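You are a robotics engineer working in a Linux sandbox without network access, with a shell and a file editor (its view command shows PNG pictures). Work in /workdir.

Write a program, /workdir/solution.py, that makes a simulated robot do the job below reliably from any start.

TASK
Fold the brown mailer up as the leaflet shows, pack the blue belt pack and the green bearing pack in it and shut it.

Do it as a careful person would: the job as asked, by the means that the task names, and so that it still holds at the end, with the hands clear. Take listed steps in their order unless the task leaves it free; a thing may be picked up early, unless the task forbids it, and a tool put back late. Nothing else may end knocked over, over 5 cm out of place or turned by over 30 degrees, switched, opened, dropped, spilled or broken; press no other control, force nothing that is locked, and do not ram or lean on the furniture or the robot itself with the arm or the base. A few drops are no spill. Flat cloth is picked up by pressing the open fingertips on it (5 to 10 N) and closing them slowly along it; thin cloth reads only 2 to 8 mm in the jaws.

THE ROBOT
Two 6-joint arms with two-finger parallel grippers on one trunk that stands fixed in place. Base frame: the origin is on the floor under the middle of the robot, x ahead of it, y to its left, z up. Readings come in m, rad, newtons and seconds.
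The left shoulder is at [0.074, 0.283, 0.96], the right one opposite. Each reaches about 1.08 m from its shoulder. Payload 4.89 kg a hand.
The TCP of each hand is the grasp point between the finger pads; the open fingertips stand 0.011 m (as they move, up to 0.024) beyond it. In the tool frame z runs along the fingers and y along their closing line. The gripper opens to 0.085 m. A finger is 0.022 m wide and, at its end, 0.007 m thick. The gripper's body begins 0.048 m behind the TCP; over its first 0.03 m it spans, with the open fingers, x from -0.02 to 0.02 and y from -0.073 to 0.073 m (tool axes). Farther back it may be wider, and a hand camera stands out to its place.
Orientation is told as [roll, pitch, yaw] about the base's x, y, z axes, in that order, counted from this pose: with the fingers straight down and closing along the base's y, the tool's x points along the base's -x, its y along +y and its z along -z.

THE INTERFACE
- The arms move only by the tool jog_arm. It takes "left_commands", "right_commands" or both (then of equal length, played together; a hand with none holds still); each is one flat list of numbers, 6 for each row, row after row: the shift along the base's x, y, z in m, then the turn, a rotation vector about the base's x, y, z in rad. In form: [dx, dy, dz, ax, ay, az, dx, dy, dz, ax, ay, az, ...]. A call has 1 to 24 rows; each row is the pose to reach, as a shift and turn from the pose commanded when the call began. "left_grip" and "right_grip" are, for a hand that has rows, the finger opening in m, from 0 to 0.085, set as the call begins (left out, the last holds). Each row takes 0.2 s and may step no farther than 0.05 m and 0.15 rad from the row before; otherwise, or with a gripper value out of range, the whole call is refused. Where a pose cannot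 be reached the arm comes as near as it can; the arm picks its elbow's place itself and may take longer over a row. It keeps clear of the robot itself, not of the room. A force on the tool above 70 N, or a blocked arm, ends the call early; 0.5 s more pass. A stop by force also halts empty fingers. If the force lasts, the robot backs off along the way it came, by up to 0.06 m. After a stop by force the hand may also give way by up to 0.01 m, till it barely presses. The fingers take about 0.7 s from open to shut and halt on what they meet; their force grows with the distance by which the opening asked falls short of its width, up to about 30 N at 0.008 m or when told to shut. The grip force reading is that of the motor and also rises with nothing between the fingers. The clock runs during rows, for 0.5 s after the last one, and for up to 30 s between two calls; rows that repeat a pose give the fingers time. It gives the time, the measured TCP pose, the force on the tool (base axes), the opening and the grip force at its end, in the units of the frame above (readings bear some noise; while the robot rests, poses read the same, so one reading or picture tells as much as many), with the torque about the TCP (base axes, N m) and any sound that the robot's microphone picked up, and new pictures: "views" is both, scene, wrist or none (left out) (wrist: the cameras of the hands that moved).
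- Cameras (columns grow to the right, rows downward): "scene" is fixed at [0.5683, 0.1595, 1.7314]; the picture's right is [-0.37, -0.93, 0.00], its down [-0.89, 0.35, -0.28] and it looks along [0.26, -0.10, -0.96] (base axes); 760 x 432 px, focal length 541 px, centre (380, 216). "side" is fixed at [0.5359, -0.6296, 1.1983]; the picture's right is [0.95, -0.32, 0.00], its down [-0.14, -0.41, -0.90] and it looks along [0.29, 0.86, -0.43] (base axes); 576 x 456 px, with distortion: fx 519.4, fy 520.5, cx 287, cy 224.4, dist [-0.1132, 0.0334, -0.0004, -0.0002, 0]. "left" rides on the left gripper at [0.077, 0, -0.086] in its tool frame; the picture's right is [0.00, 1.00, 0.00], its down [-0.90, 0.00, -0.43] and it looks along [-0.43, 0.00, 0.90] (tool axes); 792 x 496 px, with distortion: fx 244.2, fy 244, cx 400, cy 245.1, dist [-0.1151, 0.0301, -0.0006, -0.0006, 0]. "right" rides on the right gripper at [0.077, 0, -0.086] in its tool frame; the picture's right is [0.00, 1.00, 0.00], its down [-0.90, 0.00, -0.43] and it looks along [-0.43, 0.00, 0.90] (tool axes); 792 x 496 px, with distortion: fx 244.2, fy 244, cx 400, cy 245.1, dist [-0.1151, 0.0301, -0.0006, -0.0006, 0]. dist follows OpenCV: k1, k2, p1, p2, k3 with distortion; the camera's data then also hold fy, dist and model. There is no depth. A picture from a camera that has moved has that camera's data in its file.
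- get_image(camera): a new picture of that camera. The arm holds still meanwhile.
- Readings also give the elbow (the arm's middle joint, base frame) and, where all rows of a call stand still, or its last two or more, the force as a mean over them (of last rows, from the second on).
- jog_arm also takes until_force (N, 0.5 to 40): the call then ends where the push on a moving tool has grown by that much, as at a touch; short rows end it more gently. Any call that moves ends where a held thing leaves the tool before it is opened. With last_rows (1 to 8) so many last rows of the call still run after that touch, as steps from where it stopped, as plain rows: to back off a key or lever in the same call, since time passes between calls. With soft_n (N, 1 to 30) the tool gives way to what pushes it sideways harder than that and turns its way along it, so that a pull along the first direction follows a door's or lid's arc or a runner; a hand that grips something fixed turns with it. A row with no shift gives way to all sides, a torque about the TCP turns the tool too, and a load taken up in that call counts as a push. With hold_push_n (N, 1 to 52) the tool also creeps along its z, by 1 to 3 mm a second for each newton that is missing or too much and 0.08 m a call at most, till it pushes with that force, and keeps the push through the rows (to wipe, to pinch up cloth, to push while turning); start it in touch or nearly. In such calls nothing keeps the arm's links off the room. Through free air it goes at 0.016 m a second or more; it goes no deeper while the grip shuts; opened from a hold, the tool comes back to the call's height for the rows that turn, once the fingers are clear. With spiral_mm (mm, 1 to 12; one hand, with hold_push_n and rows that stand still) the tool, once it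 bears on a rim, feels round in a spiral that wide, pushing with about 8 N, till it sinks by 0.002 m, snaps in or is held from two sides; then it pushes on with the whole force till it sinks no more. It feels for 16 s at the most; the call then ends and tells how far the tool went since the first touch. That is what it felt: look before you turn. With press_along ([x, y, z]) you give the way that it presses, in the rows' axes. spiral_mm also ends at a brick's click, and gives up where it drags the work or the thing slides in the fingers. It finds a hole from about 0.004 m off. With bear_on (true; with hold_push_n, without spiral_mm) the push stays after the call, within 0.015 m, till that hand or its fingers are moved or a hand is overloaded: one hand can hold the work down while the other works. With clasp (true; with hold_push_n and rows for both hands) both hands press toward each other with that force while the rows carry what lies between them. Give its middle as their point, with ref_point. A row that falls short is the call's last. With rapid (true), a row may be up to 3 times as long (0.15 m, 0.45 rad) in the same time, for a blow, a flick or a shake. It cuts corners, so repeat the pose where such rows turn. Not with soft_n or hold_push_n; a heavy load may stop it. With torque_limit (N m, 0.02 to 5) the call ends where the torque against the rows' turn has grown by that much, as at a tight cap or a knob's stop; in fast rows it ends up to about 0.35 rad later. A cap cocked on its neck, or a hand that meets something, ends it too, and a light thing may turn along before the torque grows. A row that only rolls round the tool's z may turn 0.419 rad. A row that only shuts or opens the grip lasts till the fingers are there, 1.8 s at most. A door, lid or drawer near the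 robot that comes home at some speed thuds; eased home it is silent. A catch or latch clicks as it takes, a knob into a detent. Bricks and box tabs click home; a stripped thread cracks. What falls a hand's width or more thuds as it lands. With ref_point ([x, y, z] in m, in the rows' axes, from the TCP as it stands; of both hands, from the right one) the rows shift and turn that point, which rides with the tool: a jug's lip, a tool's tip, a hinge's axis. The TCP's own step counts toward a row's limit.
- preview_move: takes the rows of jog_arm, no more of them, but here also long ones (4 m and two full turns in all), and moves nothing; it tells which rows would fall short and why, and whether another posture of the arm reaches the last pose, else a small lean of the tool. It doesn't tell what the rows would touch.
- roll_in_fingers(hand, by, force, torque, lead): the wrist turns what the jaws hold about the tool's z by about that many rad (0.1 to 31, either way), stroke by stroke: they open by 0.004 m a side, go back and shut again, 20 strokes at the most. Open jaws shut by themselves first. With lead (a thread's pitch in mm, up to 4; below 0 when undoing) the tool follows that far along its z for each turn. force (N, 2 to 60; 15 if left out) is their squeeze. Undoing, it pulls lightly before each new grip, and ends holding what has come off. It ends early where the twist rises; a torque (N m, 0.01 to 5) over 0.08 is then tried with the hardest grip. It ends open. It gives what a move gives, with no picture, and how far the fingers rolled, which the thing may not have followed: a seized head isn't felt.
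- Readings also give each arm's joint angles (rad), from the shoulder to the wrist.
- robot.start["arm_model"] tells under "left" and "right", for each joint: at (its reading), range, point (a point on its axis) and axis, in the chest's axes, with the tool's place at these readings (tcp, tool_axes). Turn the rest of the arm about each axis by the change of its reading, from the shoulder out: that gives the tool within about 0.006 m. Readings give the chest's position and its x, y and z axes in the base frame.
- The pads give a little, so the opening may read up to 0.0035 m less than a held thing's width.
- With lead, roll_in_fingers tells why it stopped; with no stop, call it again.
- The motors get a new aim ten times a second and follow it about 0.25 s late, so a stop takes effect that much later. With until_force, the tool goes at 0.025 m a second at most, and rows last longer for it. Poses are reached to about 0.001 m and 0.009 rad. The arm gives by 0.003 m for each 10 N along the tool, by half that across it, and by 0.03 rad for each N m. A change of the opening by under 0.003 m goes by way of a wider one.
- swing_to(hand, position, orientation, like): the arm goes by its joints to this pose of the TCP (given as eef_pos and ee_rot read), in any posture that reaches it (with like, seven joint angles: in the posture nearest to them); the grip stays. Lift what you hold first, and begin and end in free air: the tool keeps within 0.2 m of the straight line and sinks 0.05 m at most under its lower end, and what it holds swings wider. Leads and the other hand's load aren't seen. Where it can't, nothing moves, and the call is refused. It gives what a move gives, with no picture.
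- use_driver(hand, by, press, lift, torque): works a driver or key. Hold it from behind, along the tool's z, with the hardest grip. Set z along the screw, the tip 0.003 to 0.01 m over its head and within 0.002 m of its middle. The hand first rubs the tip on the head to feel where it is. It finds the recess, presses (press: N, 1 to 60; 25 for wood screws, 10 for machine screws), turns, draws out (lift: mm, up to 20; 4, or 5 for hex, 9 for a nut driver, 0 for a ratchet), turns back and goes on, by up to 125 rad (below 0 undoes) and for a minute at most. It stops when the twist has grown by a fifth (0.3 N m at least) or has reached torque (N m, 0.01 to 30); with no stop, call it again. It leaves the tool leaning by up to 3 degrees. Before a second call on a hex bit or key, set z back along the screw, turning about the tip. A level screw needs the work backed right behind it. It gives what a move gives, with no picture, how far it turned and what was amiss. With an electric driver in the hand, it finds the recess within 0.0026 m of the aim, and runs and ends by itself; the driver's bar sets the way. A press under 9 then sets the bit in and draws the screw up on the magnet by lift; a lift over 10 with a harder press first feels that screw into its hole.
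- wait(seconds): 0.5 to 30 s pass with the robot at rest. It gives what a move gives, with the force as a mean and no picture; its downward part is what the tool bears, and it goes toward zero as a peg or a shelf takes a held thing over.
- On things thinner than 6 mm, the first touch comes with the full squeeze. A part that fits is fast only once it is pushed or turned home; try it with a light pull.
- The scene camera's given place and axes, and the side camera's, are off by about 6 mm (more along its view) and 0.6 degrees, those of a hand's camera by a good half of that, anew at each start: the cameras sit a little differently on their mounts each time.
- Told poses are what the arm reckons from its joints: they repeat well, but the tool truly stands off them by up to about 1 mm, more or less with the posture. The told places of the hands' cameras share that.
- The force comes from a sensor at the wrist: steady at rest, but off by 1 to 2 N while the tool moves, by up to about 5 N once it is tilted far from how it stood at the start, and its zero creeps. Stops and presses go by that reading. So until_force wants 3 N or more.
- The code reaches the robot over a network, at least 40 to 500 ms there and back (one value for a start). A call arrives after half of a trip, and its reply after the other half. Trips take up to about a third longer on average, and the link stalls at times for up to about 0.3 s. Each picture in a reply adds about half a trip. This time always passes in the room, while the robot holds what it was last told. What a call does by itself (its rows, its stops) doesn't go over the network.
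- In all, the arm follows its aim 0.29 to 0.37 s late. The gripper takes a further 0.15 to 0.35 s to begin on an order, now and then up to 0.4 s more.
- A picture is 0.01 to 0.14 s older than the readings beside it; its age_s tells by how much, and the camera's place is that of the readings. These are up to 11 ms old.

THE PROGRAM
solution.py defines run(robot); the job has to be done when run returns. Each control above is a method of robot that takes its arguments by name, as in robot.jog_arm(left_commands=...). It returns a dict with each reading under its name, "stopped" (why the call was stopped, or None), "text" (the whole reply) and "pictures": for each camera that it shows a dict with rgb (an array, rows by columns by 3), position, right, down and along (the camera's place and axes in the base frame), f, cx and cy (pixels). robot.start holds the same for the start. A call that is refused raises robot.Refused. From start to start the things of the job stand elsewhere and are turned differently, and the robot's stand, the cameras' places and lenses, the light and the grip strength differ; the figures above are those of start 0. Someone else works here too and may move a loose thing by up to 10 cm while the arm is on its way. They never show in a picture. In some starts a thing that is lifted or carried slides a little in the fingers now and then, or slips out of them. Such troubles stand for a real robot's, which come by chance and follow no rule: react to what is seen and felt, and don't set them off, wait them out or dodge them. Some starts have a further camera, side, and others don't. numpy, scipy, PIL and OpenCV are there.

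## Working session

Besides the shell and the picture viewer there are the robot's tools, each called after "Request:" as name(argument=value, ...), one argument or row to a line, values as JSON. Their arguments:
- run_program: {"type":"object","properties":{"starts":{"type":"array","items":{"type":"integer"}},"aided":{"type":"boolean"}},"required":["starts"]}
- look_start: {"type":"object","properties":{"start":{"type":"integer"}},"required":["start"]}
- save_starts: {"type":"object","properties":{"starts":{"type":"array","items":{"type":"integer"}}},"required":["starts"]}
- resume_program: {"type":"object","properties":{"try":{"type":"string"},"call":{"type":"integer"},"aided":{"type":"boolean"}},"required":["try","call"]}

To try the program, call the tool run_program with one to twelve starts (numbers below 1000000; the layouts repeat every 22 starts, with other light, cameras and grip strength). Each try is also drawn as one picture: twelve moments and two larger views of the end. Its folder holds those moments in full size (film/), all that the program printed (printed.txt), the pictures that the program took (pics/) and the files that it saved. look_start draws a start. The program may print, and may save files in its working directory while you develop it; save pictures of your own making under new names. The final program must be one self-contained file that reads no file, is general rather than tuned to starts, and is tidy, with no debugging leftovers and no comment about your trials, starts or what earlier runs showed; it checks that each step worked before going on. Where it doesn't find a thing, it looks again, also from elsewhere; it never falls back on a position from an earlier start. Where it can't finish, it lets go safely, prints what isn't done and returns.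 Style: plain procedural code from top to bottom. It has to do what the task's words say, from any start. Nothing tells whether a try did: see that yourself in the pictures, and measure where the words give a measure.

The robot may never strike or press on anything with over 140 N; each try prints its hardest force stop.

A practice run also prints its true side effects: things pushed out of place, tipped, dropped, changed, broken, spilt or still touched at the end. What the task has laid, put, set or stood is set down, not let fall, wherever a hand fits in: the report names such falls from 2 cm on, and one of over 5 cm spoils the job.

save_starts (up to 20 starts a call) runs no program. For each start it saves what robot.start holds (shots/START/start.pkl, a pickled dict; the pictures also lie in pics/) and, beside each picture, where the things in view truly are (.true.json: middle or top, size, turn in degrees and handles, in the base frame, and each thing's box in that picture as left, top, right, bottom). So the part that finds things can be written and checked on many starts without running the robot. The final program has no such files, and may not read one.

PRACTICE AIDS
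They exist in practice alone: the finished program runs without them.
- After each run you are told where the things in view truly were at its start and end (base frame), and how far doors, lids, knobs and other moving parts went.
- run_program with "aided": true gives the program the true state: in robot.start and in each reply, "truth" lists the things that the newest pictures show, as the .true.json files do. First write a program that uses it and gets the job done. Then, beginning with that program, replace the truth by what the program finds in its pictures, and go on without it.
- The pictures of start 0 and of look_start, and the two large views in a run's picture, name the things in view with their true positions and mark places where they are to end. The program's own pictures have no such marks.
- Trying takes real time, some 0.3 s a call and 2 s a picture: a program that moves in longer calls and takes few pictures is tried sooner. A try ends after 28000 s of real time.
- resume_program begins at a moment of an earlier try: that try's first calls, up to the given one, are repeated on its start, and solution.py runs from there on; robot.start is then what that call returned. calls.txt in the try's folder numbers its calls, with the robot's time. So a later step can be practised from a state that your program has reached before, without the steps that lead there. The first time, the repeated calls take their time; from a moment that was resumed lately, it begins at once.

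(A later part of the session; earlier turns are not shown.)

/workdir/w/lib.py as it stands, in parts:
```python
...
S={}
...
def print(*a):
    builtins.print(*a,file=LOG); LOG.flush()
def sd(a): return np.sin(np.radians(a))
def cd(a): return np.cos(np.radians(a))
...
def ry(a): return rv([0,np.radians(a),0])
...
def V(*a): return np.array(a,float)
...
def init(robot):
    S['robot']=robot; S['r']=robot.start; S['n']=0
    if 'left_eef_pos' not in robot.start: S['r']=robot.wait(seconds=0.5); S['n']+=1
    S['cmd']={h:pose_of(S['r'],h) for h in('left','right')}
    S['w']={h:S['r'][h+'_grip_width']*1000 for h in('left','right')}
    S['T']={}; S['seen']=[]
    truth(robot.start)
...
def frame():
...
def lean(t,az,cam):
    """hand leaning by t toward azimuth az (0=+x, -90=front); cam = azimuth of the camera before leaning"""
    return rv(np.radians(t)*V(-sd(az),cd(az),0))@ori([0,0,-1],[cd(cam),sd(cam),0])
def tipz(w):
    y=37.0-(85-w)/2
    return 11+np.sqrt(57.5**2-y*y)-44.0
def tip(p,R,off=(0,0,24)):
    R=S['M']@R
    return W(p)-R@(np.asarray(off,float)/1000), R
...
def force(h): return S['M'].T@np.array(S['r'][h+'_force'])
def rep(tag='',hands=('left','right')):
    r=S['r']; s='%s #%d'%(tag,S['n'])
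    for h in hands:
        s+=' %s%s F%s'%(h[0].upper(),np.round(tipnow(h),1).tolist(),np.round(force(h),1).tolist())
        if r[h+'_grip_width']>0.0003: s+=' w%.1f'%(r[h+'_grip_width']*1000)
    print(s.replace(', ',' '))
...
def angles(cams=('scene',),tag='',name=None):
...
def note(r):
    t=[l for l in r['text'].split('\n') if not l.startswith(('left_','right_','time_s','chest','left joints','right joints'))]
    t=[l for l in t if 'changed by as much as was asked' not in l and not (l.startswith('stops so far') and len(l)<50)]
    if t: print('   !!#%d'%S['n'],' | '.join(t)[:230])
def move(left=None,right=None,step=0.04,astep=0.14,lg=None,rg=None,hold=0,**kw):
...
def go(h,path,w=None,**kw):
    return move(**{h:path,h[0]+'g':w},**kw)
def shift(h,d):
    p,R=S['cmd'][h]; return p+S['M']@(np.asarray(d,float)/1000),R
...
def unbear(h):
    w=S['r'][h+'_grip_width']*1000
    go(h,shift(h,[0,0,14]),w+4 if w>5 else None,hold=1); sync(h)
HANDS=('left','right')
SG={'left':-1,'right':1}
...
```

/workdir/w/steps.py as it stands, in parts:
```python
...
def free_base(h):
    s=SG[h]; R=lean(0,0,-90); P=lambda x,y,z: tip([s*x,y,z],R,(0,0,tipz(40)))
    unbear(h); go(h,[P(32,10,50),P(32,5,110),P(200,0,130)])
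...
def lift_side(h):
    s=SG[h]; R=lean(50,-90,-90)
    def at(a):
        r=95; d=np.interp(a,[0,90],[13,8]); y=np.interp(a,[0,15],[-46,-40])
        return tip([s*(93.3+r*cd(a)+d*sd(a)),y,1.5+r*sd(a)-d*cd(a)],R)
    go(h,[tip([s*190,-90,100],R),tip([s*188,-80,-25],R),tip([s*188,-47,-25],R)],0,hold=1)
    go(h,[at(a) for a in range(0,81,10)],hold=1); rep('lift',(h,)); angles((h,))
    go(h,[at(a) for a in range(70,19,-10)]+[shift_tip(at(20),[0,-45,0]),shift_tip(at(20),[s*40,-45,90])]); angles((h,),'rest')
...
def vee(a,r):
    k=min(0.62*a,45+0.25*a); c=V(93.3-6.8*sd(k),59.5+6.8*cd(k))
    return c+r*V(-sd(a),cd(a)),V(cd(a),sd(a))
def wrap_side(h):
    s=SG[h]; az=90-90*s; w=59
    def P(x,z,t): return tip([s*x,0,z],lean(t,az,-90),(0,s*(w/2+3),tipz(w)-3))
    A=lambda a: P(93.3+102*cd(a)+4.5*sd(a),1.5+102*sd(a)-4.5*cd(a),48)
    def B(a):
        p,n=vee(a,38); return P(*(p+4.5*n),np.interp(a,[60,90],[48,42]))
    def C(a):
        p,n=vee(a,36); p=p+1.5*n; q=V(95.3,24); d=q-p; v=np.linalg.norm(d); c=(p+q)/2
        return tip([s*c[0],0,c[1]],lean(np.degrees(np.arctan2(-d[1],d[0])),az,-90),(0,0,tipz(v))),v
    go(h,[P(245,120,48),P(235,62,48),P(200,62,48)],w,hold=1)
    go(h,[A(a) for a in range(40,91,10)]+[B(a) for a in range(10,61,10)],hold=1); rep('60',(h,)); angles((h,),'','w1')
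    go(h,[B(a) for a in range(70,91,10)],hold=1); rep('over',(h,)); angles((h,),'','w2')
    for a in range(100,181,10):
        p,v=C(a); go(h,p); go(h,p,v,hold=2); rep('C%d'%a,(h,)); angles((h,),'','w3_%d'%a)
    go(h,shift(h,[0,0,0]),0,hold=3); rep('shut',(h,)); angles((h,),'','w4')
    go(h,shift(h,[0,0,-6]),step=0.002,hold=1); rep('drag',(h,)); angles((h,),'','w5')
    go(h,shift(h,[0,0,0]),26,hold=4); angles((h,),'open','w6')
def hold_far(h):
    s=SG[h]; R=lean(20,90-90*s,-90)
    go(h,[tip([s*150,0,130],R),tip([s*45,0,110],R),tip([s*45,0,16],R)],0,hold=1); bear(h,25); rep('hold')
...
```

View /workdir/start0/pics/000_side.png

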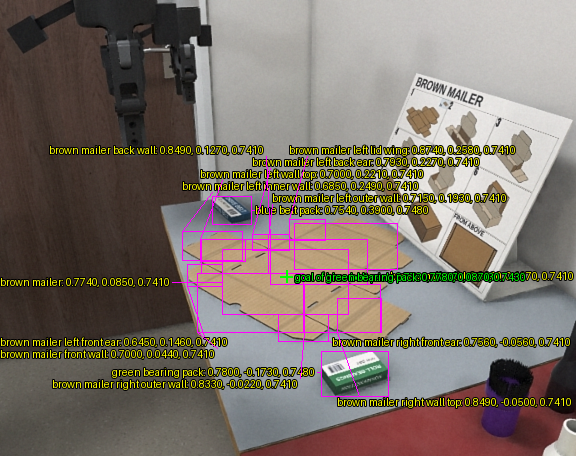

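```bash
cd /workdir; for r in 011 013 014; do echo == $r; sed -n '/^def run/,$p' runs/${r}_start7/solution.py; cat runs/${r}_start7/log.txt | cut -c1-170; done
```

```text
== 011
def run(robot):
    init(robot); frame()
    pull((0.642,0.10,-90)); back_wall()
    hold_base('left'); front_wall(); ears('right')
    free_base('left'); angles(('left','right')); frame(); hold_base('right'); ears('left')
table #3 L[-153.0 71.4 -0.9] F[0.7 -0.0 0.9]
table #4 R[152.7 71.6 -1.4] F[-0.0 -0.6 0.6]
pulled #5 L[-148.4 66.4 -0.4] F[-1.6 0.6 -0.2] R[147.9 66.7 -1.3] F[1.8 -0.0 -0.1]
   A  #8 [0, -1, 1] -90.0 0 
   A seesaw #11 [0, -3, 11] -90.0 21 
under #12 L[-72.9 174.6 12.9] F[-0.9 -0.0 -1.8] R[-0.2 -92.9 -16.3] F[0.1 -1.1 3.1] w60.1
   A propped #15 [0, -4, 9] -90.0 17 
hold #17 L[-72.6 174.4 12.7] F[-0.7 -0.9 -4.9] R[-10.8 0.7 10.2] F[2.8 0.8 24.6] w61.2
   A held #18 [0, -3, 1] -91.0 0 bw=14 LW=33 l=4
arc45 #19 L[-73.0 146.9 78.4] F[-2.5 0.5 -2.6] R[-10.8 0.6 10.2] F[0.7 1.0 27.6] w61.6
   A  #20 [0, -3, 1] -91.0 0 bw=44 LW=38 l=7
arc90 #21 L[-72.5 65.4 120.1] F[-1.6 0.7 0.9] R[-10.7 0.5 10.2] F[1.3 0.1 28.0] w61.6
   A  #22 [0, -3, 1] -91.0 0 bw=86 LW=18 l=7
arc120 #23 L[-72.6 5.0 108.8] F[-1.2 -0.2 0.3] R[-10.7 0.5 10.2] F[1.0 0.6 27.9] w61.6
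   A  #24 [0, -3, 1] -91.0 0 bw=116 LW=18 l=6
arc145 #25 L[-72.1 -26.5 86.5] F[3.9 20.6 25.2] R[-11.1 -0.9 10.0] F[2.6 -2.4 27.0] w61.6
   A  #26 [0, -4, 1] -90.0 0 bw=142 lbe=-16 LW=26 l=-11 rbe=-16
   A top #27 [0, -4, 1] -90.0 0 bw=142 lbe=-16 LW=26 l=-11 rbe=-16
   off right 13
   A rest #31 [0, -4, 1] -90.0 0 bw=71 lbe=-2 LW=18
hold #34 L[-41.6 21.7 1.9] F[-1.3 -7.4 25.4] w51.5 R[-1.0 -121.1 89.8] F[-0.2 -0.7 1.9] w64.7
arc100 #36 L[-41.6 22.9 1.8] F[-0.2 -5.1 24.5] w51.1 R[54.6 -58.4 45.7] F[-0.2 -4.2 0.5]
   A  #37 [0, 2, 1] -90.0 0 bw=71 fw=96 lbe=-2 LW=18
arc120 #38 L[-41.6 23.0 1.8] F[-0.3 -4.8 23.7] w51.1 R[54.7 -41.5 42.7] F[-0.0 -4.0 2.0]
   A  #39 [0, 2, 1] -90.0 0 bw=71 fw=114 lbe=-2 LW=18 rbe=-2
arc140 #40 L[-41.6 23.0 1.8] F[-0.3 -4.5 23.6] w51.1 R[54.4 -26.7 33.8] F[-0.1 -2.1 4.8]
   A  #41 [0, 2, 1] -90.0 0 bw=71 fw=132 lbe=-2 LW=18 rbe=-2
   A rest #43 [0, 2, 1] -90.0 0 bw=71 fw=68 lbe=-2 LW=18 rbe=-2
ear90 #45 R[100.0 -32.8 37.8] F[0.5 -0.9 -1.2]
   A  #46 [0, 2, 1] -90.0 0 bw=71 fw=74 lbe=-2 rbe=-2 rfe=87
ear #47 R[64.1 -41.7 34.4] F[-0.3 -0.1 0.0]
   A  #48 [0, 2, 1] -90.0 0 bw=71 fw=61 lbe=-2 LW=18 rbe=-2 rfe=150
   A rest #50 [0, 2, 1] -90.0 0 bw=71 fw=60 lbe=-2 LW=18 rfe=78
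   off right 14
ear90 #52 R[100.1 29.7 36.4] F[-0.4 -0.1 -0.7]
   A  #53 [-9, 3, 1] -88.0 0 bw=77 fw=60 lbe=-2 rbe=76 rfe=78
ear #54 R[63.3 38.3 32.7] F[0.3 -1.0 -0.5]
   A  #55 [-9, 3, 1] -88.0 0 bw=70 fw=60 lbe=-2 rbe=133 rfe=78
   A rest #57 [-9, 3, 1] -88.0 0 bw=69 fw=60 lbe=-2 LW=18 rbe=68
   A  #61 [-9, 3, 1] -88.0 0 lbe=-2 LW=18 rbe=68 rfe=78
hold #64 L[-150.8 2.8 132.3] F[0.6 -0.0 -0.2] w56.2 R[41.1 22.5 1.3] F[1.6 -7.6 26.3] w51.9
ear90 #66 L[-99.9 -37.7 40.9] F[-1.0 0.0 -0.7]
   A  #67 [10, 2, 1] -84.0 0 bw=68 fw=61 lbe=-2 lfe=73 rbe=68 rfe=78
ear #68 L[-63.8 -46.2 36.4] F[-0.5 0.1 0.2]
   A  #69 [10, 2, 1] -84.0 0 bw=68 fw=55 lbe=-2 lfe=127 rbe=68 rfe=78
   A rest #71 [10, 2, 1] -84.0 0 bw=68 fw=56 lfe=65 rbe=68 rfe=78
ear90 #73 L[-99.9 31.6 37.8] F[-0.8 -0.1 -1.3]
   A  #74 [10, 2, 1] -84.0 0 bw=75 fw=56 lbe=74 lfe=65 LW=18 rbe=68 rfe=78
ear #75 L[-63.7 40.7 35.3] F[-3.1 -1.1 0.4]
   A  #76 [10, 2, 1] -84.0 0 bw=60 fw=56 lbe=143 lfe=65 LW=71 rbe=68 rfe=78
   A rest #78 [10, 2, 1] -84.0 0 bw=64 fw=56 lbe=73 LW=34 rbe=68 rfe=78
== 013
def run(robot):
    init(robot); frame()
    pull((0.642,0.10,-90)); back_wall()
    hold_base('left'); front_wall(); ears('right')
    free_base('left'); angles(('left','right')); frame(); hold_base('right'); ears('left')
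    lift_side('left'); free_base('right'); angles(('left','right')); frame(); hold_far('right'); wrap_side('left')
table #3 L[-152.8 71.4 -0.6] F[-0.1 -0.1 0.8]
table #4 R[153.5 71.6 -1.5] F[-0.3 -0.0 0.5]
pulled #5 L[-148.0 66.6 -0.4] F[-1.0 0.3 -0.1] R[148.6 67.0 -1.2] F[1.2 -0.2 0.1]
   A  #8 [0, -2, 2] -90.0 0 
   A seesaw #11 [0, -2, 11] -90.0 19 
under #12 L[-71.4 174.9 12.7] F[-1.2 -1.0 -1.5] R[0.4 -93.5 -15.1] F[-0.0 -1.0 2.8] w60.1
   A propped #15 [1, -3, 9] -90.0 18 
hold #17 L[-71.9 174.1 12.6] F[-1.0 -1.4 -4.1] R[-9.7 -0.2 10.3] F[2.7 1.4 23.7] w61.2
   A held #18 [1, -2, 2] -90.0 0 bw=13 LW=33 l=4
arc #19 L[-71.9 139.2 85.8] F[-2.4 -0.7 -1.2] R[-10.1 -0.5 10.1] F[3.5 0.4 27.8] w62.0
   A  #20 [1, -2, 1] -90.0 0 bw=59 LW=22 l=2
   A side #25 [8, -15, 4] -87.0 1 bw=51 LW=19 l=2
arc #26 L[-72.4 -11.1 46.8] F[0.9 9.3 22.0] R[188.2 12.8 1.4] F[2.7 -3.9 27.5] w51.5
   A  #27 [8, -16, 2] -87.0 0 bw=142 lbe=-9 LW=20 rbe=-8 RW=-2
arc #28 L[-72.2 -12.8 45.6] F[-0.8 1.5 5.9] R[188.2 12.9 1.4] F[3.5 -3.9 28.2] w51.9
   A top #30 [8, -16, 2] -87.0 0 bw=144 lbe=-19 LW=19 rbe=-19 RW=-2
   A rest #34 [8, -16, 1] -87.0 0 lbe=-5 LW=18 rbe=-5 RW=-2
hold #37 L[-31.2 16.0 1.7] F[0.5 -6.5 25.2] w41.7 R[181.5 17.7 121.2] F[-0.0 -0.1 0.2] w56.2
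arc #39 L[-31.2 16.7 1.7] F[0.9 -4.7 23.7] w41.7 R[62.3 -32.8 37.7] F[-0.5 -2.7 4.9]
   A  #40 [1, 1, 1] -86.0 0 bw=74 fw=125 lbe=-5 LW=17 rbe=-5
arc #41 L[-30.9 16.8 1.6] F[-0.6 -3.5 25.7] w42.1 R[62.3 -22.9 28.5] F[1.9 -10.0 14.9]
   A  #42 [1, 1, 1] -86.0 0 bw=74 fw=142 lbe=-5 lfe=-14 LW=17 rbe=-5 rfe=-14
arc #43 L[-31.0 17.1 1.7] F[0.2 -3.0 23.3] w41.7 R[62.0 -22.1 28.9] F[-0.3 -6.5 5.0]
   A top #44 [0, 1, 1] -86.0 0 bw=74 fw=142 lbe=-5 lfe=-18 LW=17 rbe=-5 rfe=-18
   A rest #46 [0, 2, 1] -86.0 0 bw=74 fw=78 lbe=-5 lfe=-9 LW=17 rbe=-5 rfe=-9
ear #48 R[59.3 -37.3 26.7] F[-0.5 -0.1 -0.1]
   A  #49 [0, 0, 1] -86.0 0 bw=74 fw=72 lbe=-5 lfe=-9 LW=17 rbe=-5 rfe=157
   A rest #51 [1, 0, 1] -86.0 0 bw=74 fw=71 lbe=-5 lfe=-9 LW=17 rfe=81
ear #53 R[60.2 45.1 27.1] F[0.1 -1.5 0.0]
   A  #54 [0, 2, 1] -85.0 0 bw=70 fw=71 lbe=-5 lfe=-9 rbe=156 rfe=81 RW=79
   A rest #56 [0, 2, 1] -85.0 0 bw=70 fw=71 lbe=-5 lfe=-9 LW=17 rbe=81 rfe=81 RW=48
   A  #60 [0, 2, 1] -85.0 0 lbe=-5 lfe=-9 LW=17 rbe=81 rfe=81 RW=48
hold #63 L[-199.6 3.5 131.1] F[0.7 0.2 0.0] w45.2 R[31.4 20.6 1.2] F[1.2 -6.0 24.5] w41.7
ear #65 L[-60.1 -44.5 31.7] F[-1.2 0.5 -0.7]
   A  #66 [0, 0, 1] -85.0 0 bw=70 fw=68 lbe=-5 lfe=161 rbe=81 rfe=81 RW=48
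   A rest #68 [0, 0, 1] -85.0 0 bw=70 fw=68 lbe=-5 lfe=83 rbe=81 rfe=81 RW=48
ear #70 L[-59.7 44.5 31.6] F[-0.5 -0.4 -0.4]
   A  #71 [0, 0, 1] -85.0 0 bw=69 fw=68 lbe=159 lfe=83 LW=80 rbe=81 rfe=81 RW=48
   A rest #73 [0, 0, 1] -85.0 0 bw=68 fw=68 lbe=83 lfe=83 LW=44 rbe=81 rfe=81 RW=48
lift #75 L[-117.7 -39.4 93.9] F[-1.2 0.7 -3.5]
   A  #76 [0, 0, 1] -85.0 0 bw=68 fw=68 lbe=85 lfe=85 liw=4 low=80 lwt=5 rbe=81 rfe=81 RW=48
   A rest #78 [0, 0, 1] -85.0 0 bw=68 fw=68 lbe=83 lfe=83 low=38 rbe=81 rfe=81 RW=48
   A  #82 [0, 0, 1] -85.0 0 lbe=83 lfe=83 low=37 rbe=81 rfe=81 RW=48
hold #85 L[-225.7 -86.5 112.7] F[-0.2 0.6 -4.1] R[44.8 0.3 1.8] F[2.0 -7.2 25.0]
   A at #87 [0, 1, 1] -85.0 0 bw=68 fw=68 low=37 rbe=81 rfe=81 RW=48
up #88 L[-122.8 0.1 98.8] F[-1.0 -0.2 -0.9] w44.5
   A  #89 [0, 1, 1] -85.0 0 bw=68 fw=68 lbe=90 lfe=90 liw=4 LW=44 low=90 lwt=5 rbe=81 rfe=81
over #90 L[-74.0 0.2 63.8] F[-0.0 -0.5 2.8] w44.9
   A  #91 [0, 1, 1] -85.0 0 bw=68 fw=68 lbe=116 lfe=116 liw=29 LW=44 low=98 lwt=51 rbe=81 rfe=81
down #92 L[-76.0 1.5 23.8] F[-6.1 0.9 12.2] w53.8
   A  #93 [0, 1, 1] -85.0 0 bw=64 fw=64 lbe=96 lfe=96 liw=97 LW=44 low=89 lwt=15 rbe=81 rfe=81
close #94 L[-79.7 0.9 23.1] F[-4.0 1.0 4.6] w48.0
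   A  #95 [0, 1, 1] -85.0 0 bw=64 fw=64 lbe=95 lfe=95 liw=91 LW=44 low=89 lwt=22 rbe=81 rfe=81
close #96 L[-83.8 0.8 23.0] F[0.6 2.2 1.7] w46.8
   A  #97 [0, 1, 1] -85.0 0 bw=64 fw=64 lbe=87 lfe=87 liw=91 LW=44 low=86 lwt=24 rbe=81 rfe=81
   !!#98 stopped in row 4 (left hand): the held thing left the tool; the commanded pose is now the measured one
close #99 L[-89.0 0.1 24.5] F[-0.0 -0.2 9.2] w37.4
   A  #100 [-1, 1, 1] -85.0 0 bw=64 fw=64 lbe=87 lfe=87 liw=84 LW=44 low=86 lwt=30 rbe=81 rfe=81
close #101 L[-89.1 0.2 24.5] F[2.6 -0.9 11.2] w37.4
   A  #102 [-1, 1, 1] -85.0 0 bw=64 fw=64 lbe=87 lfe=87 liw=84 LW=44 low=86 lwt=30 rbe=81 rfe=81
   A open #104 [-1, 1, 1] -85.0 0 bw=64 fw=64 lbe=88 lfe=88 liw=84 LW=44 low=86 lwt=30 rbe=81 rfe=81
   !!#105 stopped in row 2 (left hand): the held thing left the tool; the commanded pose is now the measured one
   A off #108 [-1, 1, 1] -85.0 0 bw=64 fw=64 lbe=83 lfe=83 liw=50 LW=44 low=46 lwt=24 rbe=81 rfe=81
== 014
def run(robot):
    init(robot); angles(('left','right')); frame()
    right_walls('left'); lift_side('left'); free_base('right'); angles(('left','right')); frame(); hold_far('right'); wrap_side('left')
   A  #2 [0, 0, 1] -85.0 0 bw=68 fw=68 lbe=83 lfe=83 LW=44 rbe=81 rfe=81 RW=48
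right #4 L[-76.9 68.3 44.2] F[-2.3 8.7 1.6]
   A  #5 [0, -1, 1] -84.0 0 bw=87 fw=68 lbe=83 lfe=83 LW=44 l=-13 rbe=81 rfe=81 RW=48
   A rest #7 [0, -1, 1] -84.0 0 bw=77 fw=68 lbe=83 lfe=83 LW=44 rbe=81 rfe=81 RW=48
right #9 L[-76.4 -67.5 42.6] F[-0.2 -5.4 -1.2]
   A  #10 [0, 0, 1] -85.0 0 bw=76 fw=92 lbe=82 lfe=83 rbe=81 rfe=81 RW=48
   A rest #12 [0, 0, 1] -85.0 0 bw=76 fw=79 lbe=82 lfe=83 rbe=81 rfe=81 RW=48
lift #14 L[-118.4 -40.0 94.0] F[-1.6 0.1 -3.6]
   A  #15 [0, 0, 1] -85.0 0 bw=74 fw=78 lbe=86 lfe=87 liw=5 low=80 lwt=5 rbe=81 rfe=81 RW=48
   A rest #17 [0, 0, 1] -85.0 0 bw=74 fw=78 lbe=83 lfe=83 low=37 rbe=81 rfe=81 RW=48
   A  #21 [0, 0, 1] -85.0 0 lbe=83 lfe=83 LW=45 low=37 rbe=81 rfe=81 RW=48
hold #24 L[-227.2 -84.6 112.5] F[-0.1 0.1 -4.0] R[44.5 0.4 1.9] F[1.8 -7.6 24.9]
60 #26 L[-79.2 -0.4 62.2] F[-1.5 -1.1 0.6] w60.1
   A  #27 [-1, 1, 1] -85.0 0 bw=74 fw=77 lbe=103 lfe=107 liw=13 LW=45 low=94 lwt=36 rbe=81 rfe=80
over #28 L[-73.8 0.0 45.1] F[-1.2 0.7 1.7] w60.1
   A  #29 [-1, 1, 1] -85.0 0 bw=74 fw=77 lbe=107 lfe=104 liw=20 LW=45 low=93 lwt=62 rbe=81 rfe=80
C100 #31 L[-74.6 -0.6 42.3] F[0.6 -1.8 2.0] w56.2
   A  #32 [-1, 1, 1] -85.0 0 bw=74 fw=77 lbe=98 lfe=95 liw=33 LW=45 low=90 lwt=63 rbe=81 rfe=80
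C110 #34 L[-74.7 -0.4 39.4] F[0.2 0.6 1.6] w51.5
   A  #35 [-1, 1, 1] -85.0 0 bw=74 fw=77 lbe=97 lfe=95 liw=48 LW=45 low=90 lwt=58 rbe=81 rfe=80
C120 #37 L[-75.3 -0.6 35.1] F[2.1 -1.3 1.2] w46.0
   A  #38 [-1, 1, 1] -85.0 0 bw=74 fw=77 lbe=88 lfe=89 liw=64 LW=45 low=87 lwt=55 rbe=81 rfe=80
C130 #40 L[-77.0 -0.3 32.0] F[2.7 0.3 0.3] w40.6
   A  #41 [-1, 1, 1] -85.0 0 bw=74 fw=77 lbe=89 lfe=89 liw=80 LW=45 low=88 lwt=49 rbe=81 rfe=80
C140 #43 L[-79.0 -0.3 29.4] F[3.5 -0.0 0.4] w34.7
   A  #44 [-1, 1, 1] -85.0 0 bw=75 fw=77 lbe=89 lfe=89 liw=94 LW=45 low=88 lwt=44 rbe=81 rfe=80
C150 #46 L[-81.0 -0.4 28.3] F[5.2 0.0 0.4] w30.4
   A  #47 [-1, 1, 1] -85.0 0 bw=75 fw=77 lbe=89 lfe=89 liw=105 LW=45 low=89 lwt=40 rbe=81 rfe=80
   !!#48 stopped in row 1 (left hand): the held thing left the tool; the commanded pose is now the measured one
C160 #50 L[-82.5 -0.2 26.0] F[7.1 0.2 0.9] w26.9
   A  #51 [-1, 1, 1] -85.0 0 bw=76 fw=77 lbe=89 lfe=89 liw=111 LW=45 low=89 lwt=40 rbe=81 rfe=80
C170 #53 L[-85.0 0.1 25.9] F[8.6 -1.3 3.6] w22.6
   A  #54 [-1, 1, 1] -85.0 0 bw=78 fw=78 lbe=89 lfe=89 liw=114 LW=45 low=90 lwt=43 rbe=81 rfe=80
C180 #56 L[-86.6 0.0 26.0] F[10.1 1.1 4.9] w21.5
   A  #57 [-2, 1, 1] -85.0 0 bw=78 fw=78 lbe=89 lfe=89 liw=115 LW=45 low=90 lwt=45 rbe=80 rfe=79
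shut #58 L[-87.0 0.1 25.9] F[9.3 -2.6 6.9] w21.1
   A  #59 [-2, 1, 1] -85.0 0 bw=78 fw=78 lbe=89 lfe=89 liw=115 LW=45 low=90 lwt=46 rbe=79 rfe=79
drag #60 L[-87.6 0.3 25.3] F[5.2 -5.7 20.5] w20.3
   A  #61 [-2, 1, 1] -85.0 0 bw=78 fw=79 lbe=89 lfe=89 liw=115 LW=45 low=90 lwt=47 rbe=79 rfe=78
   A open #63 [-2, 1, 1] -85.0 0 bw=78 fw=78 lbe=89 lfe=89 liw=110 LW=45 low=89 lwt=46 rbe=78 rfe=78
```

```bash
cd /workdir; sed -n '/^def back_wall/,/^def hold_base/p' runs/011_start7/solution.py; tail -5 runs/018_start7/calls.txt | cut -c1-200; cat runs/018_start7/printed.txt | tail; cat mk lg
```

```text
def back_wall():
    RL=lean(65,180,0)
    RH=lean(52,-90,-90); off=(11,0,tipz(60))
    H=lambda x,y,z: tip([x,y,z],RH,off)
    move(left=tip([-170,175,60],RL),right=H(0,-100,25),rg=60)
    go('right',H(0,-100,-24),step=0.008,hold=1); angles(('left',),'seesaw')
    go('left',[tip([-160,175,13],RL),tip([-72,175,13],RL)],step=0.03); rep('under')
    go('right',[H(0,-100,10)],step=0.008)
    go('right',[H(0,-100,55),H(-10,-8,55),H(-10,-8,20)]); angles(('right',),'propped'); bear('right',28); rep('hold'); angles(('right',),'held')
    def at(a):
        t=np.clip((a-30)/60,0,1)
        r=118; d=np.interp(a,[10,60,140],[12,9,10])
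        return tip([-72,56.5+r*cd(a)+d*sd(a),1.5+r*sd(a)-d*cd(a)],lean(65,180-20*t,-20*t))
    cur=10
    for top in (45,90,120,145):
        go('left',[at(a) for a in range(cur+5,top+1,5)],hold=1); cur=top; rep('arc%d'%top); angles(('left',))
    angles(('scene',),'top','top')
    R=at(90)[1]; R=S['M'].T@R
    go('left',[at(a) for a in (135,125,115,105,95,85,75,65,55)]+[tip([-190,135,100],R)])
    unbear('right'); go('right',[H(-10,-8,50),H(0,-130,80)]); angles(('right',),'rest'); frame()
def hold_base(h):
148 222.8 s jog_arm
149 222.8 s get_image
150 224.6 s jog_arm
151 224.7 s get_image
152 224.8 s get_image
#!/bin/bash
cd /workdir; cat w/lib.py w/steps.py w/r.py > solution.py; python3 -m py_compile solution.py
#!/bin/bash
d=$(ls -d /workdir/runs/* | tail -1); echo $d; cut -c1-240 $d/log.txt; cut -c1-300 $d/printed.txt | tail -12
```

```bash
cd /workdir
python3 - <<'E'
import re
s=open('w/steps.py').read()
i=s.index('def wrap_side'); s=s[:i]
s+='''def wrap_R(h,t):
    s=SG[h]; return lean(t,90-90*s,-90)@ry(-15)
def wrap_side(h):
    s=SG[h]; w=59; Y=-4
    def P(x,z,t): return tip([s*x,Y,z],wrap_R(h,t),(0,s*(w/2+3),tipz(w)-1))
    A=lambda a: P(93.3+102*cd(a)+4.5*sd(a),1.5+102*sd(a)-4.5*cd(a),48)
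    def B(a):
        p,n=vee(a,38); return P(*(p+4.5*n),np.interp(a,[60,90],[48,42]))
    go(h,[P(245,120,48),P(235,62,48),P(200,62,48)],w,hold=1)
    go(h,[A(a) for a in range(40,91,10)]+[B(a) for a in range(10,91,10)],hold=1); rep('over'); angles((h,),'','w2')
    squeeze(h,[100])
def squeeze(h,As):
    s=SG[h]; Y=-4
    def C(a):
        p,n=vee(a,36); p=p+1.5*n; q=V(95.3,24); d=q-p; v=np.linalg.norm(d); c=(p+q)/2
        return tip([s*c[0],Y,c[1]],wrap_R(h,np.degrees(np.arctan2(-d[1],d[0]))),(0,0,tipz(v))),v
    for a in As:
        p,v=C(a); go(h,p); go(h,p,v,hold=2); rep('C%d'%a,(h,)); angles((h,),'','w3_%d'%a)
def ear_press(h):
    s=SG[h]; R=lean(70,90-90*s,90+90*s)
    P=lambda z,w,x=94: tip([s*x,0,z],R,(-11,0,tipz(w)-14))
    go(h,[P(130,85,190),P(72,85,150),P(72,85)],85,hold=1); angles((h,),'above','e0')
    go(h,P(54,85),step=0.003,until_force=6); rep('touch',(h,)); angles((h,),'','e1')
    for z,w in ((56,76),(55,68),(53,60),(51,52)):
        go(h,P(z,w),w,step=0.003,hold=3); rep('press',(h,)); angles((h,),'','e1_%d'%w)
def ear_release(h):
    s=SG[h]
    go(h,shift(h,[0,0,16]),60,step=0.006,hold=1); go(h,[shift(h,[s*60,0,10]),shift(h,[s*110,0,80])])
'''
open('w/steps.py','w').write(s)
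l=open('w/lib.py').read()
l=l.replace("""    if t: print('   !!#%d'%S['n'],' | '.join(t)[:230])""","""    t+=['%s=%s'%(k,r[k]) for k in r if 'sound' in k and r[k]]
    if t: print('   !!#%d'%S['n'],' | '.join(t)[:230])""")
open('w/lib.py','w').write(l)
E
cat > w/r.py <<'E'
def run(robot):
    init(robot); angles(('left','right')); frame()
    print(list(S['r'].keys()))
    h='left'; lift_side(h); frame(); wrap_side(h); free_base('right'); angles(('left','right'),'free')
    ear_press('right'); squeeze(h,[120,140,160,180])
    go(h,shift(h,[0,0,0]),0,hold=3); rep('shut'); angles((h,),'','w4'); print(S['r']['text'])
    go(h,shift(h,[0,0,0]),30,hold=4); angles((h,),'open','w6')
    ear_release('right'); angles(('left','right'),'released')
    go(h,shift(h,[0,-10,70]),hold=1); angles(('left','right'),'released','w7')
E
./mk
```

```text
(no output)
```

Request:
resume_program(
  try="013_start7",
  call=73,
  aided=true,
)

```text
start 7: the program ran to its end; ended at 191 s after 52 calls; force stops 0; side effects: none; picture: runs/019_start7/film.png
truly, at the start (base frame, m): brown mailer middle [0.751, 0.106, 0.741], turned -95.0 degrees; blue belt pack middle [0.933, 0.372, 0.748], turned -41.0 degrees; brown mailer inside top [0.755, 0.106, 0.743], turned -95.0 degrees; green bearing pack middle [0.914, -0.151, 0.748], turned 3.0 degrees; brown mailer right inner wall middle [0.735, -0.08, 0.741], turned to 0.0 degrees (shut 90.0, open 0.0); brown mailer left front ear middle [0.677, 0.228, 0.741], turned to -0.0 degrees (shut 90.0, open 0.0); green cloth middle [0.738, -0.399, 0.755], its own corners [[0.784, -0.355, 0.741], [0.672, -0.386, 0.741], [0.655, -0.457, 0.741], [0.863, -0.426, 0.741]], 30% lying open; brown mailer right front ear middle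 [0.657, -0.001, 0.741], turned to -0.0 degrees (shut 90.0, open 0.0); brown mailer right wall top middle [0.738, -0.048, 0.741], turned to 0.0 degrees (shut 90.0, open 0.0); brown mailer left inner wall middle [0.767, 0.292, 0.741], turned to 0.0 degrees (shut 90.0, open 0.0); brown mailer left wall top middle [0.764, 0.261, 0.741], turned to 0.0 degrees (shut 90.0, open 0.0); brown mailer left outer wall middle [0.761, 0.228, 0.741], turned to -0.0 degrees (shut 90.0, open 0.0); brown mailer right outer wall middle [0.74, -0.016, 0.741], turned to -0.0 degrees (shut 90.0, open 0.0); purple dusting nozzle middle [0.902, -0.305, 0.779], turned -90.0 degrees; brown mailer front wall middle [0.666, 0.114, 0.741], turned to 0.0 degrees (shut 90.0, open 0.0); brown mailer right back ear middle [0.825, -0.015, 0.741], turned to 0.0 degrees (shut 90.0, open 0.0)
truly, at the end (base frame, m): brown mailer middle [0.66, 0.019, 0.741], turned -67.0 degrees; blue belt pack middle [0.933, 0.372, 0.748], turned -41.0 degrees; brown mailer inside top [0.664, 0.02, 0.743], turned -67.0 degrees; green bearing pack middle [0.914, -0.151, 0.748], turned 3.0 degrees; brown mailer left inner wall middle [0.609, 0.138, 0.827], turned to -8.5 degrees (shut 90.0, open 0.0); brown mailer left wall top middle [0.612, 0.13, 0.796], turned to 20.9 degrees (shut 90.0, open 0.0); brown mailer left outer wall middle [0.618, 0.117, 0.767], turned to 61.7 degrees (shut 90.0, open 0.0); brown mailer left back ear middle [0.67, 0.123, 0.778], turned to 85.6 degrees (shut 90.0, open 0.0); brown mailer left lid wing middle [0.719, 0.15, 0.845], turned to 43.9 degrees (shut 90.0, open 0.0); brown mailer left front ear middle [0.581, 0.084, 0.777], turned to 86.4 degrees (shut 90.0, open 0.0); brown mailer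 right front ear middle [0.654, -0.086, 0.777], turned to 81.1 degrees (shut 90.0, open 0.0); brown mailer right back ear middle [0.744, -0.048, 0.778], turned to 80.4 degrees (shut 90.0, open 0.0); brown mailer right outer wall middle [0.709, -0.094, 0.742], turned to 0.1 degrees (shut 90.0, open 0.0); brown mailer front wall middle [0.596, -0.009, 0.767], turned to 63.0 degrees (shut 90.0, open 0.0); brown mailer right lid wing middle [0.794, -0.028, 0.846], turned to 47.4 degrees (shut 90.0, open 0.0); brown mailer right wall top middle [0.721, -0.123, 0.742], turned to -0.6 degrees (shut 90.0, open 0.0)
truly, parts that move: brown mailer right inner wall turns from 90 (shut) to 0 (open) degrees: 0 at the start, 0 to 0 on the way, 0 at the end; brown mailer left front ear turns from 90 (shut) to 0 (open) degrees: -0 at the start, -0 to 156.1 on the way, 86.4 at the end; brown mailer right front ear turns from 90 (shut) to 0 (open) degrees: -0 at the start, -0 to 91.3 on the way, 81.1 at the end; brown mailer right wall top turns from 90 (shut) to 0 (open) degrees: 0 at the start, -0.6 to 0 on the way, -0.6 at the end; brown mailer left inner wall turns from 90 (shut) to 0 (open) degrees: 0 at the start, -28.1 to 4.7 on the way, -8.5 at the end; brown mailer left wall top turns from 90 (shut) to 0 (open) degrees: 0 at the start, 0 to 42.8 on the way, 20.9 at the end; brown mailer left outer wall turns from 90 (shut) to 0 (open) degrees: -0 at the start, -0 to 114 on the way, 61.7 at the end; brown mailer right outer wall turns from 90 (shut) to 0 (open) degrees: -0 at the start, -0 to 0.1 on the way, 0.1 at the end
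```

```bash
cd /workdir; ./lg
```

```text
/workdir/runs/019_start7
   A  #2 [0, 0, 1] -85.0 0 bw=68 fw=68 lbe=83 lfe=83 LW=44 rbe=81 rfe=81 RW=48
['stopped', 'text', 'time_s', 'left_eef_pos', 'left_ee_rot', 'left_force', 'left_ft_torque', 'left_grip_width', 'left_grip_force', 'left_joint angles', 'left_elbow', 'right_eef_pos', 'right_ee_rot', 'right_force', 'right_still pressing with
lift #4 L[-118.4 -39.7 94.4] F[-1.1 1.1 -3.4]
   A  #5 [0, 0, 1] -85.0 0 bw=68 fw=68 lbe=85 lfe=85 liw=5 low=80 lwt=6 rbe=81 rfe=81 RW=48
   A rest #7 [0, 0, 1] -85.0 0 bw=68 fw=68 lbe=83 lfe=83 low=37 rbe=81 rfe=81 RW=48
over #9 L[-77.8 -3.8 62.8] F[-13.4 -4.3 34.8] w65.1 R[33.1 20.8 1.0] F[9.2 -1.0 25.2] w42.5
   A  #10 [0, 1, 1] -85.0 0 bw=65 fw=66 lbe=130 lfe=130 LW=44 low=103 lwt=34 rbe=81 rfe=81
   off left 20
   off left 21
C100 #12 L[-78.2 -3.2 63.0] F[-13.1 -3.3 43.3] w62.0
   A  #13 [0, 1, 1] -85.0 0 bw=61 fw=63 lbe=129 lfe=131 liw=-12 LW=44 low=104 lwt=43 rbe=81 rfe=81
   A free #17 [66, 25, 2] -70.0 0 bw=56 fw=62 lbe=86 lfe=86 liw=-12 LW=44 low=72 lwt=17 rbe=80 rfe=81 RW=48
   A above #19 [69, 26, 1] -70.0 0 bw=57 fw=61 lbe=86 lfe=86 liw=-11 LW=44 low=69 lwt=18 rbe=80 rfe=81
touch #20 R[71.8 -0.5 60.1] F[-1.7 0.2 -1.8] w85.0
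   A  #21 [69, 26, 1] -70.0 0 bw=57 fw=63 lbe=86 lfe=86 liw=-11 LW=44 low=69 lwt=18 rbe=80 rfe=91
press #22 R[71.9 -0.3 61.6] F[-1.5 -0.1 -2.3] w76.4
   A  #23 [69, 26, 1] -70.0 0 bw=57 fw=63 lbe=86 lfe=86 liw=-11 LW=44 low=68 lwt=18 rbe=80 rfe=81
press #24 R[71.4 -0.9 61.1] F[-1.8 0.2 -2.4] w68.3
   A  #25 [69, 26, 1] -70.0 0 bw=57 fw=63 lbe=86 lfe=86 liw=-11 LW=44 low=68 lwt=18 rbe=80 rfe=81
press #26 R[71.8 -0.6 59.1] F[-1.5 -0.1 -2.9] w60.5
   A  #27 [69, 26, 1] -70.0 0 bw=57 fw=63 lbe=86 lfe=86 liw=-11 LW=44 low=68 lwt=18 rbe=80 rfe=81
press #28 R[72.1 -0.9 57.5] F[-1.9 0.1 -2.6] w52.3
   A  #29 [69, 26, 1] -70.0 0 bw=57 fw=63 lbe=86 lfe=86 liw=-11 LW=44 low=68 lwt=18 rbe=80 rfe=81
C120 #31 L[-75.7 -4.0 34.8] F[-0.1 0.1 -1.9] w45.2
   A  #32 [70, 25, 2] -69.0 0 bw=57 fw=63 lbe=86 lfe=86 liw=-10 LW=44 low=69 lwt=20 rbe=80 rfe=81
C140 #34 L[-80.1 -4.1 29.7] F[0.4 -0.2 -1.3] w34.3
   A  #35 [71, 25, 1] -69.0 0 bw=57 fw=63 lbe=86 lfe=86 liw=-10 LW=44 low=71 lwt=20 rbe=80 rfe=81
C160 #37 L[-85.0 -4.4 26.1] F[0.2 0.4 -1.8] w22.2
   A  #38 [71, 25, 1] -69.0 0 bw=57 fw=63 lbe=86 lfe=86 liw=-9 LW=44 low=75 lwt=22 rbe=80 rfe=81
C180 #40 L[-90.9 -4.0 24.5] F[0.1 0.2 -0.9] w10.5
   A  #41 [72, 26, 2] -68.0 0 bw=57 fw=63 lbe=86 lfe=86 liw=-8 LW=44 low=79 lwt=22 rbe=80 rfe=81
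shut #42 L[-91.0 -4.1 24.7] F[0.4 0.3 -1.0] R[71.6 -0.9 57.4] F[-1.6 0.2 -2.5] w52.3
   A  #43 [72, 26, 2] -68.0 0 bw=57 fw=63 lbe=86 lfe=86 liw=-8 LW=44 low=78 lwt=22 rbe=80 rfe=81
time_s: 183.5
left_eef_pos: [0.61, 0.1805, 0.7881]
left_ee_rot: [0.051, -0.262, 0.079]
left_force: [0.3, -0.4, -1.0]
left_mean force: [0.28, -0.48, -0.99]
left_ft_torque: [0.09, -0.01, -0.01]
left_grip_width: 0.0
left_grip_force: 24.7
left_joint angles: [0.239, 0.543, 0.0, 2.005, 2.782, 1.7, 0.309]
left_elbow: [0.2719, 0.361, 1.3241]
right_eef_pos: [0.6363, 0.0013, 0.8044]
right_ee_rot: [-0.005, 1.224, -1.457]
right_force: [0.1, 1.6, -2.5]
right_mean force: [-0.04, 1.84, -2.49]
right_ft_torque: [0.29, 0.08, 0.02]
right_grip_width: 0.0523
right_grip_force: 0.0
right_joint angles: [0.099, 0.874, 0.0, 1.751, 2.573, 0.349, 1.518]
right_elbow: [0.3842, -0.3801, 1.2331]
left joints allow a turn about the tool's z of: [3.316, -2.618]
chest position: [-0.0001, 0.0001, 0.9601]
chest axes: [[1.0, 0.0, 0.0], [0.0, 1.0, 0.0], [0.0, 0.0, 1.0]]
   A open #45 [74, 25, 2] -68.0 0 bw=57 fw=63 lbe=86 lfe=86 liw=-8 LW=44 low=79 lwt=22 rbe=80 rfe=82
   A released #49 [75, 26, 2] -67.0 0 bw=58 fw=63 lbe=86 lfe=86 liw=-8 LW=44 low=79 lwt=22 rbe=80 rfe=81 RW=47
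   A released #52 [76, 25, 1] -67.0 0 bw=59 fw=63 lbe=86 lfe=86 liw=-8 LW=44 low=62 lwt=21 rbe=80 rfe=81 RW=47
```

```bash
cd /workdir; cat > w/mos.py <<'E'
import sys,cv2,numpy as np,glob
d=sorted(glob.glob('/workdir/runs/*'))[-1]
a=sys.argv[1:]
if a and a[0][:1]=='@': d=glob.glob('/workdir/runs/'+a[0][1:]+'*')[0]; a=a[1:]
ims=[]
for n in a:
    f=sorted(glob.glob(d+'/'+n+'.png')+glob.glob(n if n[0]=='/' else '/none'))
    for g in f:
        i=cv2.imread(g); i=cv2.resize(i,(660,414)) if len(a)>1 or len(f)>1 else i
        cv2.putText(i,g.split('/')[-1],(5,18),0,0.55,(0,0,255),2); ims.append(i)
while len(ims)%2 and len(ims)>1: ims.append(ims[0]*0)
cv2.imwrite('/tmp/m.png',ims[0] if len(ims)==1 else np.vstack([np.hstack(ims[i:i+2]) for i in range(0,len(ims),2)]))
E
python3 w/mos.py w2_left w3_100_left; ls runs/019_start7/film
```

```text
00_129s.png
01_135s.png
02_135s.png
03_146s.png
04_155s.png
05_155s.png
06_163s.png
07_163s.png
08_172s.png
09_183s.png
10_183s.png
11_191s.png
```

View /tmp/m.png

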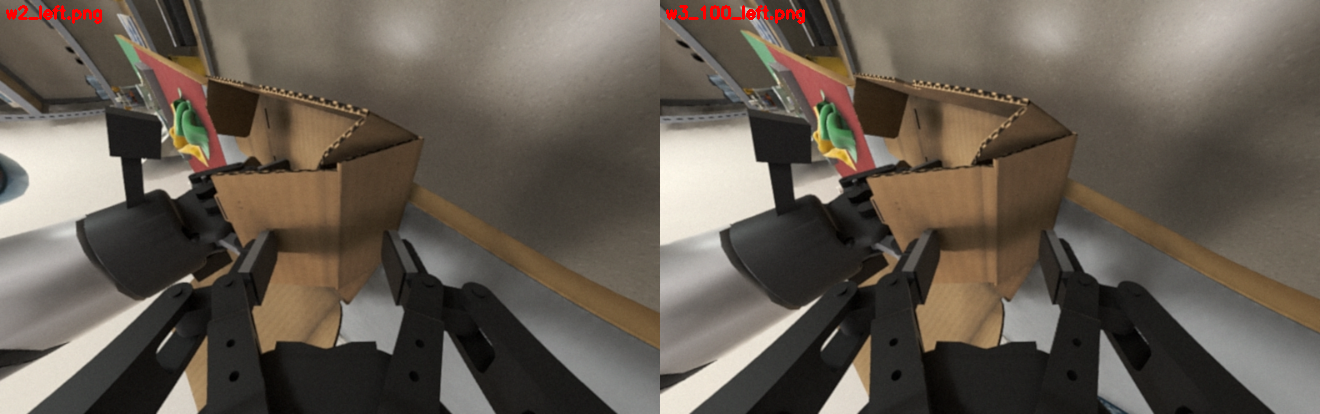

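```bash
cd /workdir
cat >> w/steps.py <<'E'
def free_far(h):
    s=SG[h]; R=lean(20,90-90*s,-90)
    unbear(h); go(h,[tip([s*45,0,110],R),tip([s*150,0,140],R)])
def guard(n=18):
    for h in HANDS:
        if np.linalg.norm(force(h))>n and not S['r'].get(h+'_still pressing with') and not any(k.startswith(h+'_still') for k in S['r']):
            rep('GUARD'); angles(('scene','left','right'),'g','g'); raise SystemError('guard')
E
cat > w/r.py <<'E'
def run(robot):
    init(robot); angles(('left','right')); frame()
    h='left'; lift_side(h); free_base('right'); angles(('left','right')); frame(); hold_far('right'); wrap_side(h); guard(); free_far('right'); angles(('left','right'),'free')
    ear_press('right'); squeeze(h,[120,140,160,180])
    go(h,shift(h,[0,0,0]),0,hold=3); rep('shut'); angles((h,),'','w4')
    go(h,shift(h,[0,0,0]),30,hold=4); angles((h,),'open','w6')
    ear_release('right'); angles(('left','right'),'released')
    go(h,shift(h,[0,-10,70]),hold=1); angles(('left','right'),'released','w7')
E
./mk
```

```text
(no output)
```

Request:
resume_program(
  try="013_start7",
  call=73,
  aided=true,
)

```text
start 7: the program crashed; ended at 143 s after 11 calls; force stops 0; side effects: none; picture: runs/020_start7/film.png
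truly, at the start (base frame, m): brown mailer middle [0.751, 0.106, 0.741], turned -95.0 degrees; blue belt pack middle [0.933, 0.372, 0.748], turned -41.0 degrees; brown mailer inside top [0.755, 0.106, 0.743], turned -95.0 degrees; green bearing pack middle [0.914, -0.151, 0.748], turned 3.0 degrees; brown mailer right inner wall middle [0.735, -0.08, 0.741], turned to 0.0 degrees (shut 90.0, open 0.0); brown mailer left front ear middle [0.677, 0.228, 0.741], turned to -0.0 degrees (shut 90.0, open 0.0); green cloth middle [0.738, -0.399, 0.755], its own corners [[0.784, -0.355, 0.741], [0.672, -0.386, 0.741], [0.655, -0.457, 0.741], [0.863, -0.426, 0.741]], 30% lying open; brown mailer right front ear middle [0.657, -0.001, 0.741], turned to -0.0 degrees (shut 90.0, open 0.0); brown mailer right wall top middle [0.738, -0.048, 0.741], turned to 0.0 degrees (shut 90.0, open 0.0); brown mailer left inner wall middle [0.767, 0.292, 0.741], turned to 0.0 degrees (shut 90.0, open 0.0); brown mailer left wall top middle [0.764, 0.261, 0.741], turned to 0.0 degrees (shut 90.0, open 0.0); brown mailer left outer wall middle [0.761, 0.228, 0.741], turned to -0.0 degrees (shut 90.0, open 0.0); brown mailer right outer wall middle [0.74, -0.016, 0.741], turned to -0.0 degrees (shut 90.0, open 0.0); purple dusting nozzle middle [0.902, -0.305, 0.779], turned -90.0 degrees; brown mailer front wall middle [0.666, 0.114, 0.741], turned to 0.0 degrees (shut 90.0, open 0.0); brown mailer right back ear middle [0.825, -0.015, 0.741], turned to 0.0 degrees (shut 90.0, open 0.0)
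truly, at the end (base frame, m): brown mailer middle [0.628, 0.092, 0.741], turned -85.0 degrees; blue belt pack middle [0.933, 0.372, 0.748], turned -41.0 degrees; brown mailer inside top [0.632, 0.093, 0.743], turned -85.0 degrees; green bearing pack middle [0.914, -0.151, 0.748], turned 3.0 degrees; brown mailer left inner wall middle [0.614, 0.258, 0.799], turned to 1.4 degrees (shut 90.0, open 0.0); brown mailer right lid wing middle [0.72, 0.003, 0.853], turned to 47.7 degrees (shut 90.0, open 0.0); brown mailer right inner wall middle [0.645, -0.094, 0.742], turned to 0.6 degrees (shut 90.0, open 0.0); brown mailer right wall top middle [0.642, -0.062, 0.742], turned to -0.6 degrees (shut 90.0, open 0.0); brown mailer left wall top middle [0.616, 0.234, 0.779], turned to 1.3 degrees (shut 90.0, open 0.0); brown mailer right front ear middle [0.593, -0.005, 0.776], turned to 81.1 degrees (shut 90.0, open 0.0); brown mailer right back ear middle [0.68, 0.003, 0.776], turned to 81.2 degrees (shut 90.0, open 0.0); brown mailer right outer wall middle [0.639, -0.03, 0.742], turned to 0.1 degrees (shut 90.0, open 0.0); brown mailer left front ear middle [0.577, 0.181, 0.776], turned to 83.2 degrees (shut 90.0, open 0.0); brown mailer left outer wall middle [0.618, 0.208, 0.759], turned to 37.2 degrees (shut 90.0, open 0.0); brown mailer left back ear middle [0.664, 0.189, 0.776], turned to 82.6 degrees (shut 90.0, open 0.0); brown mailer lid middle [0.726, 0.101, 0.847], turned to 0.1 degrees (shut 90.0, open 0.0)
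truly, parts that move: brown mailer right inner wall turns from 90 (shut) to 0 (open) degrees: 0 at the start, 0 to 0.6 on the way, 0.6 at the end; brown mailer left front ear turns from 90 (shut) to 0 (open) degrees: -0 at the start, -0 to 84.9 on the way, 83.2 at the end; brown mailer right front ear turns from 90 (shut) to 0 (open) degrees: -0 at the start, -0 to 81.2 on the way, 81.1 at the end; brown mailer right wall top turns from 90 (shut) to 0 (open) degrees: 0 at the start, -0.6 to 0 on the way, -0.6 at the end; brown mailer left inner wall turns from 90 (shut) to 0 (open) degrees: 0 at the start, 0 to 4.5 on the way, 1.4 at the end; brown mailer left wall top turns from 90 (shut) to 0 (open) degrees: 0 at the start, 0 to 5.3 on the way, 1.3 at the end; brown mailer left outer wall turns from 90 (shut) to 0 (open) degrees: -0 at the start, -0 to 79.7 on the way, 37.2 at the end; brown mailer right outer wall turns from 90 (shut) to 0 (open) degrees: -0 at the start, -0 to 0.1 on the way, 0.1 at the end
Traceback (most recent call last):
  File "solution.py", line 274, in run
    h='left'; lift_side(h); free_base('right'); angles(('left','right')); frame(); hold_far('right'); wrap_side(h); guard(); free_far('right'); angles(('left','right'),'free')
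                                                                                   ^^^^^^^^
NameError: name 'hold_far' is not defined. Did you mean: 'hold_base'?
```

```bash
cd /workdir; ./lg
```

```text
/workdir/runs/020_start7
   A  #2 [0, 0, 1] -85.0 0 bw=68 fw=68 lbe=83 lfe=83 LW=44 rbe=81 rfe=81 RW=48
lift #4 L[-118.7 -39.8 94.2] F[-0.7 0.7 -3.5]
   A  #5 [0, 0, 1] -85.0 0 bw=68 fw=68 lbe=85 lfe=85 liw=4 low=80 lwt=5 rbe=81 rfe=81 RW=48
   A rest #7 [0, 0, 1] -85.0 0 bw=68 fw=68 lbe=83 lfe=83 low=37 rbe=81 rfe=81 RW=48
   A  #11 [0, 0, 1] -85.0 0 bw=68 fw=68 lbe=83 lfe=83 low=37 rbe=81 rfe=81 RW=48
Traceback (most recent call last):
  File "solution.py", line 274, in run
    h='left'; lift_side(h); free_base('right'); angles(('left','right')); frame(); hold_far('right'); wrap_side(h); guard(); free_far('right'); angles(('left','right'),'free')
                                                                                   ^^^^^^^^
NameError: name 'hold_far' is not defined. Did you mean: 'hold_base'?
```

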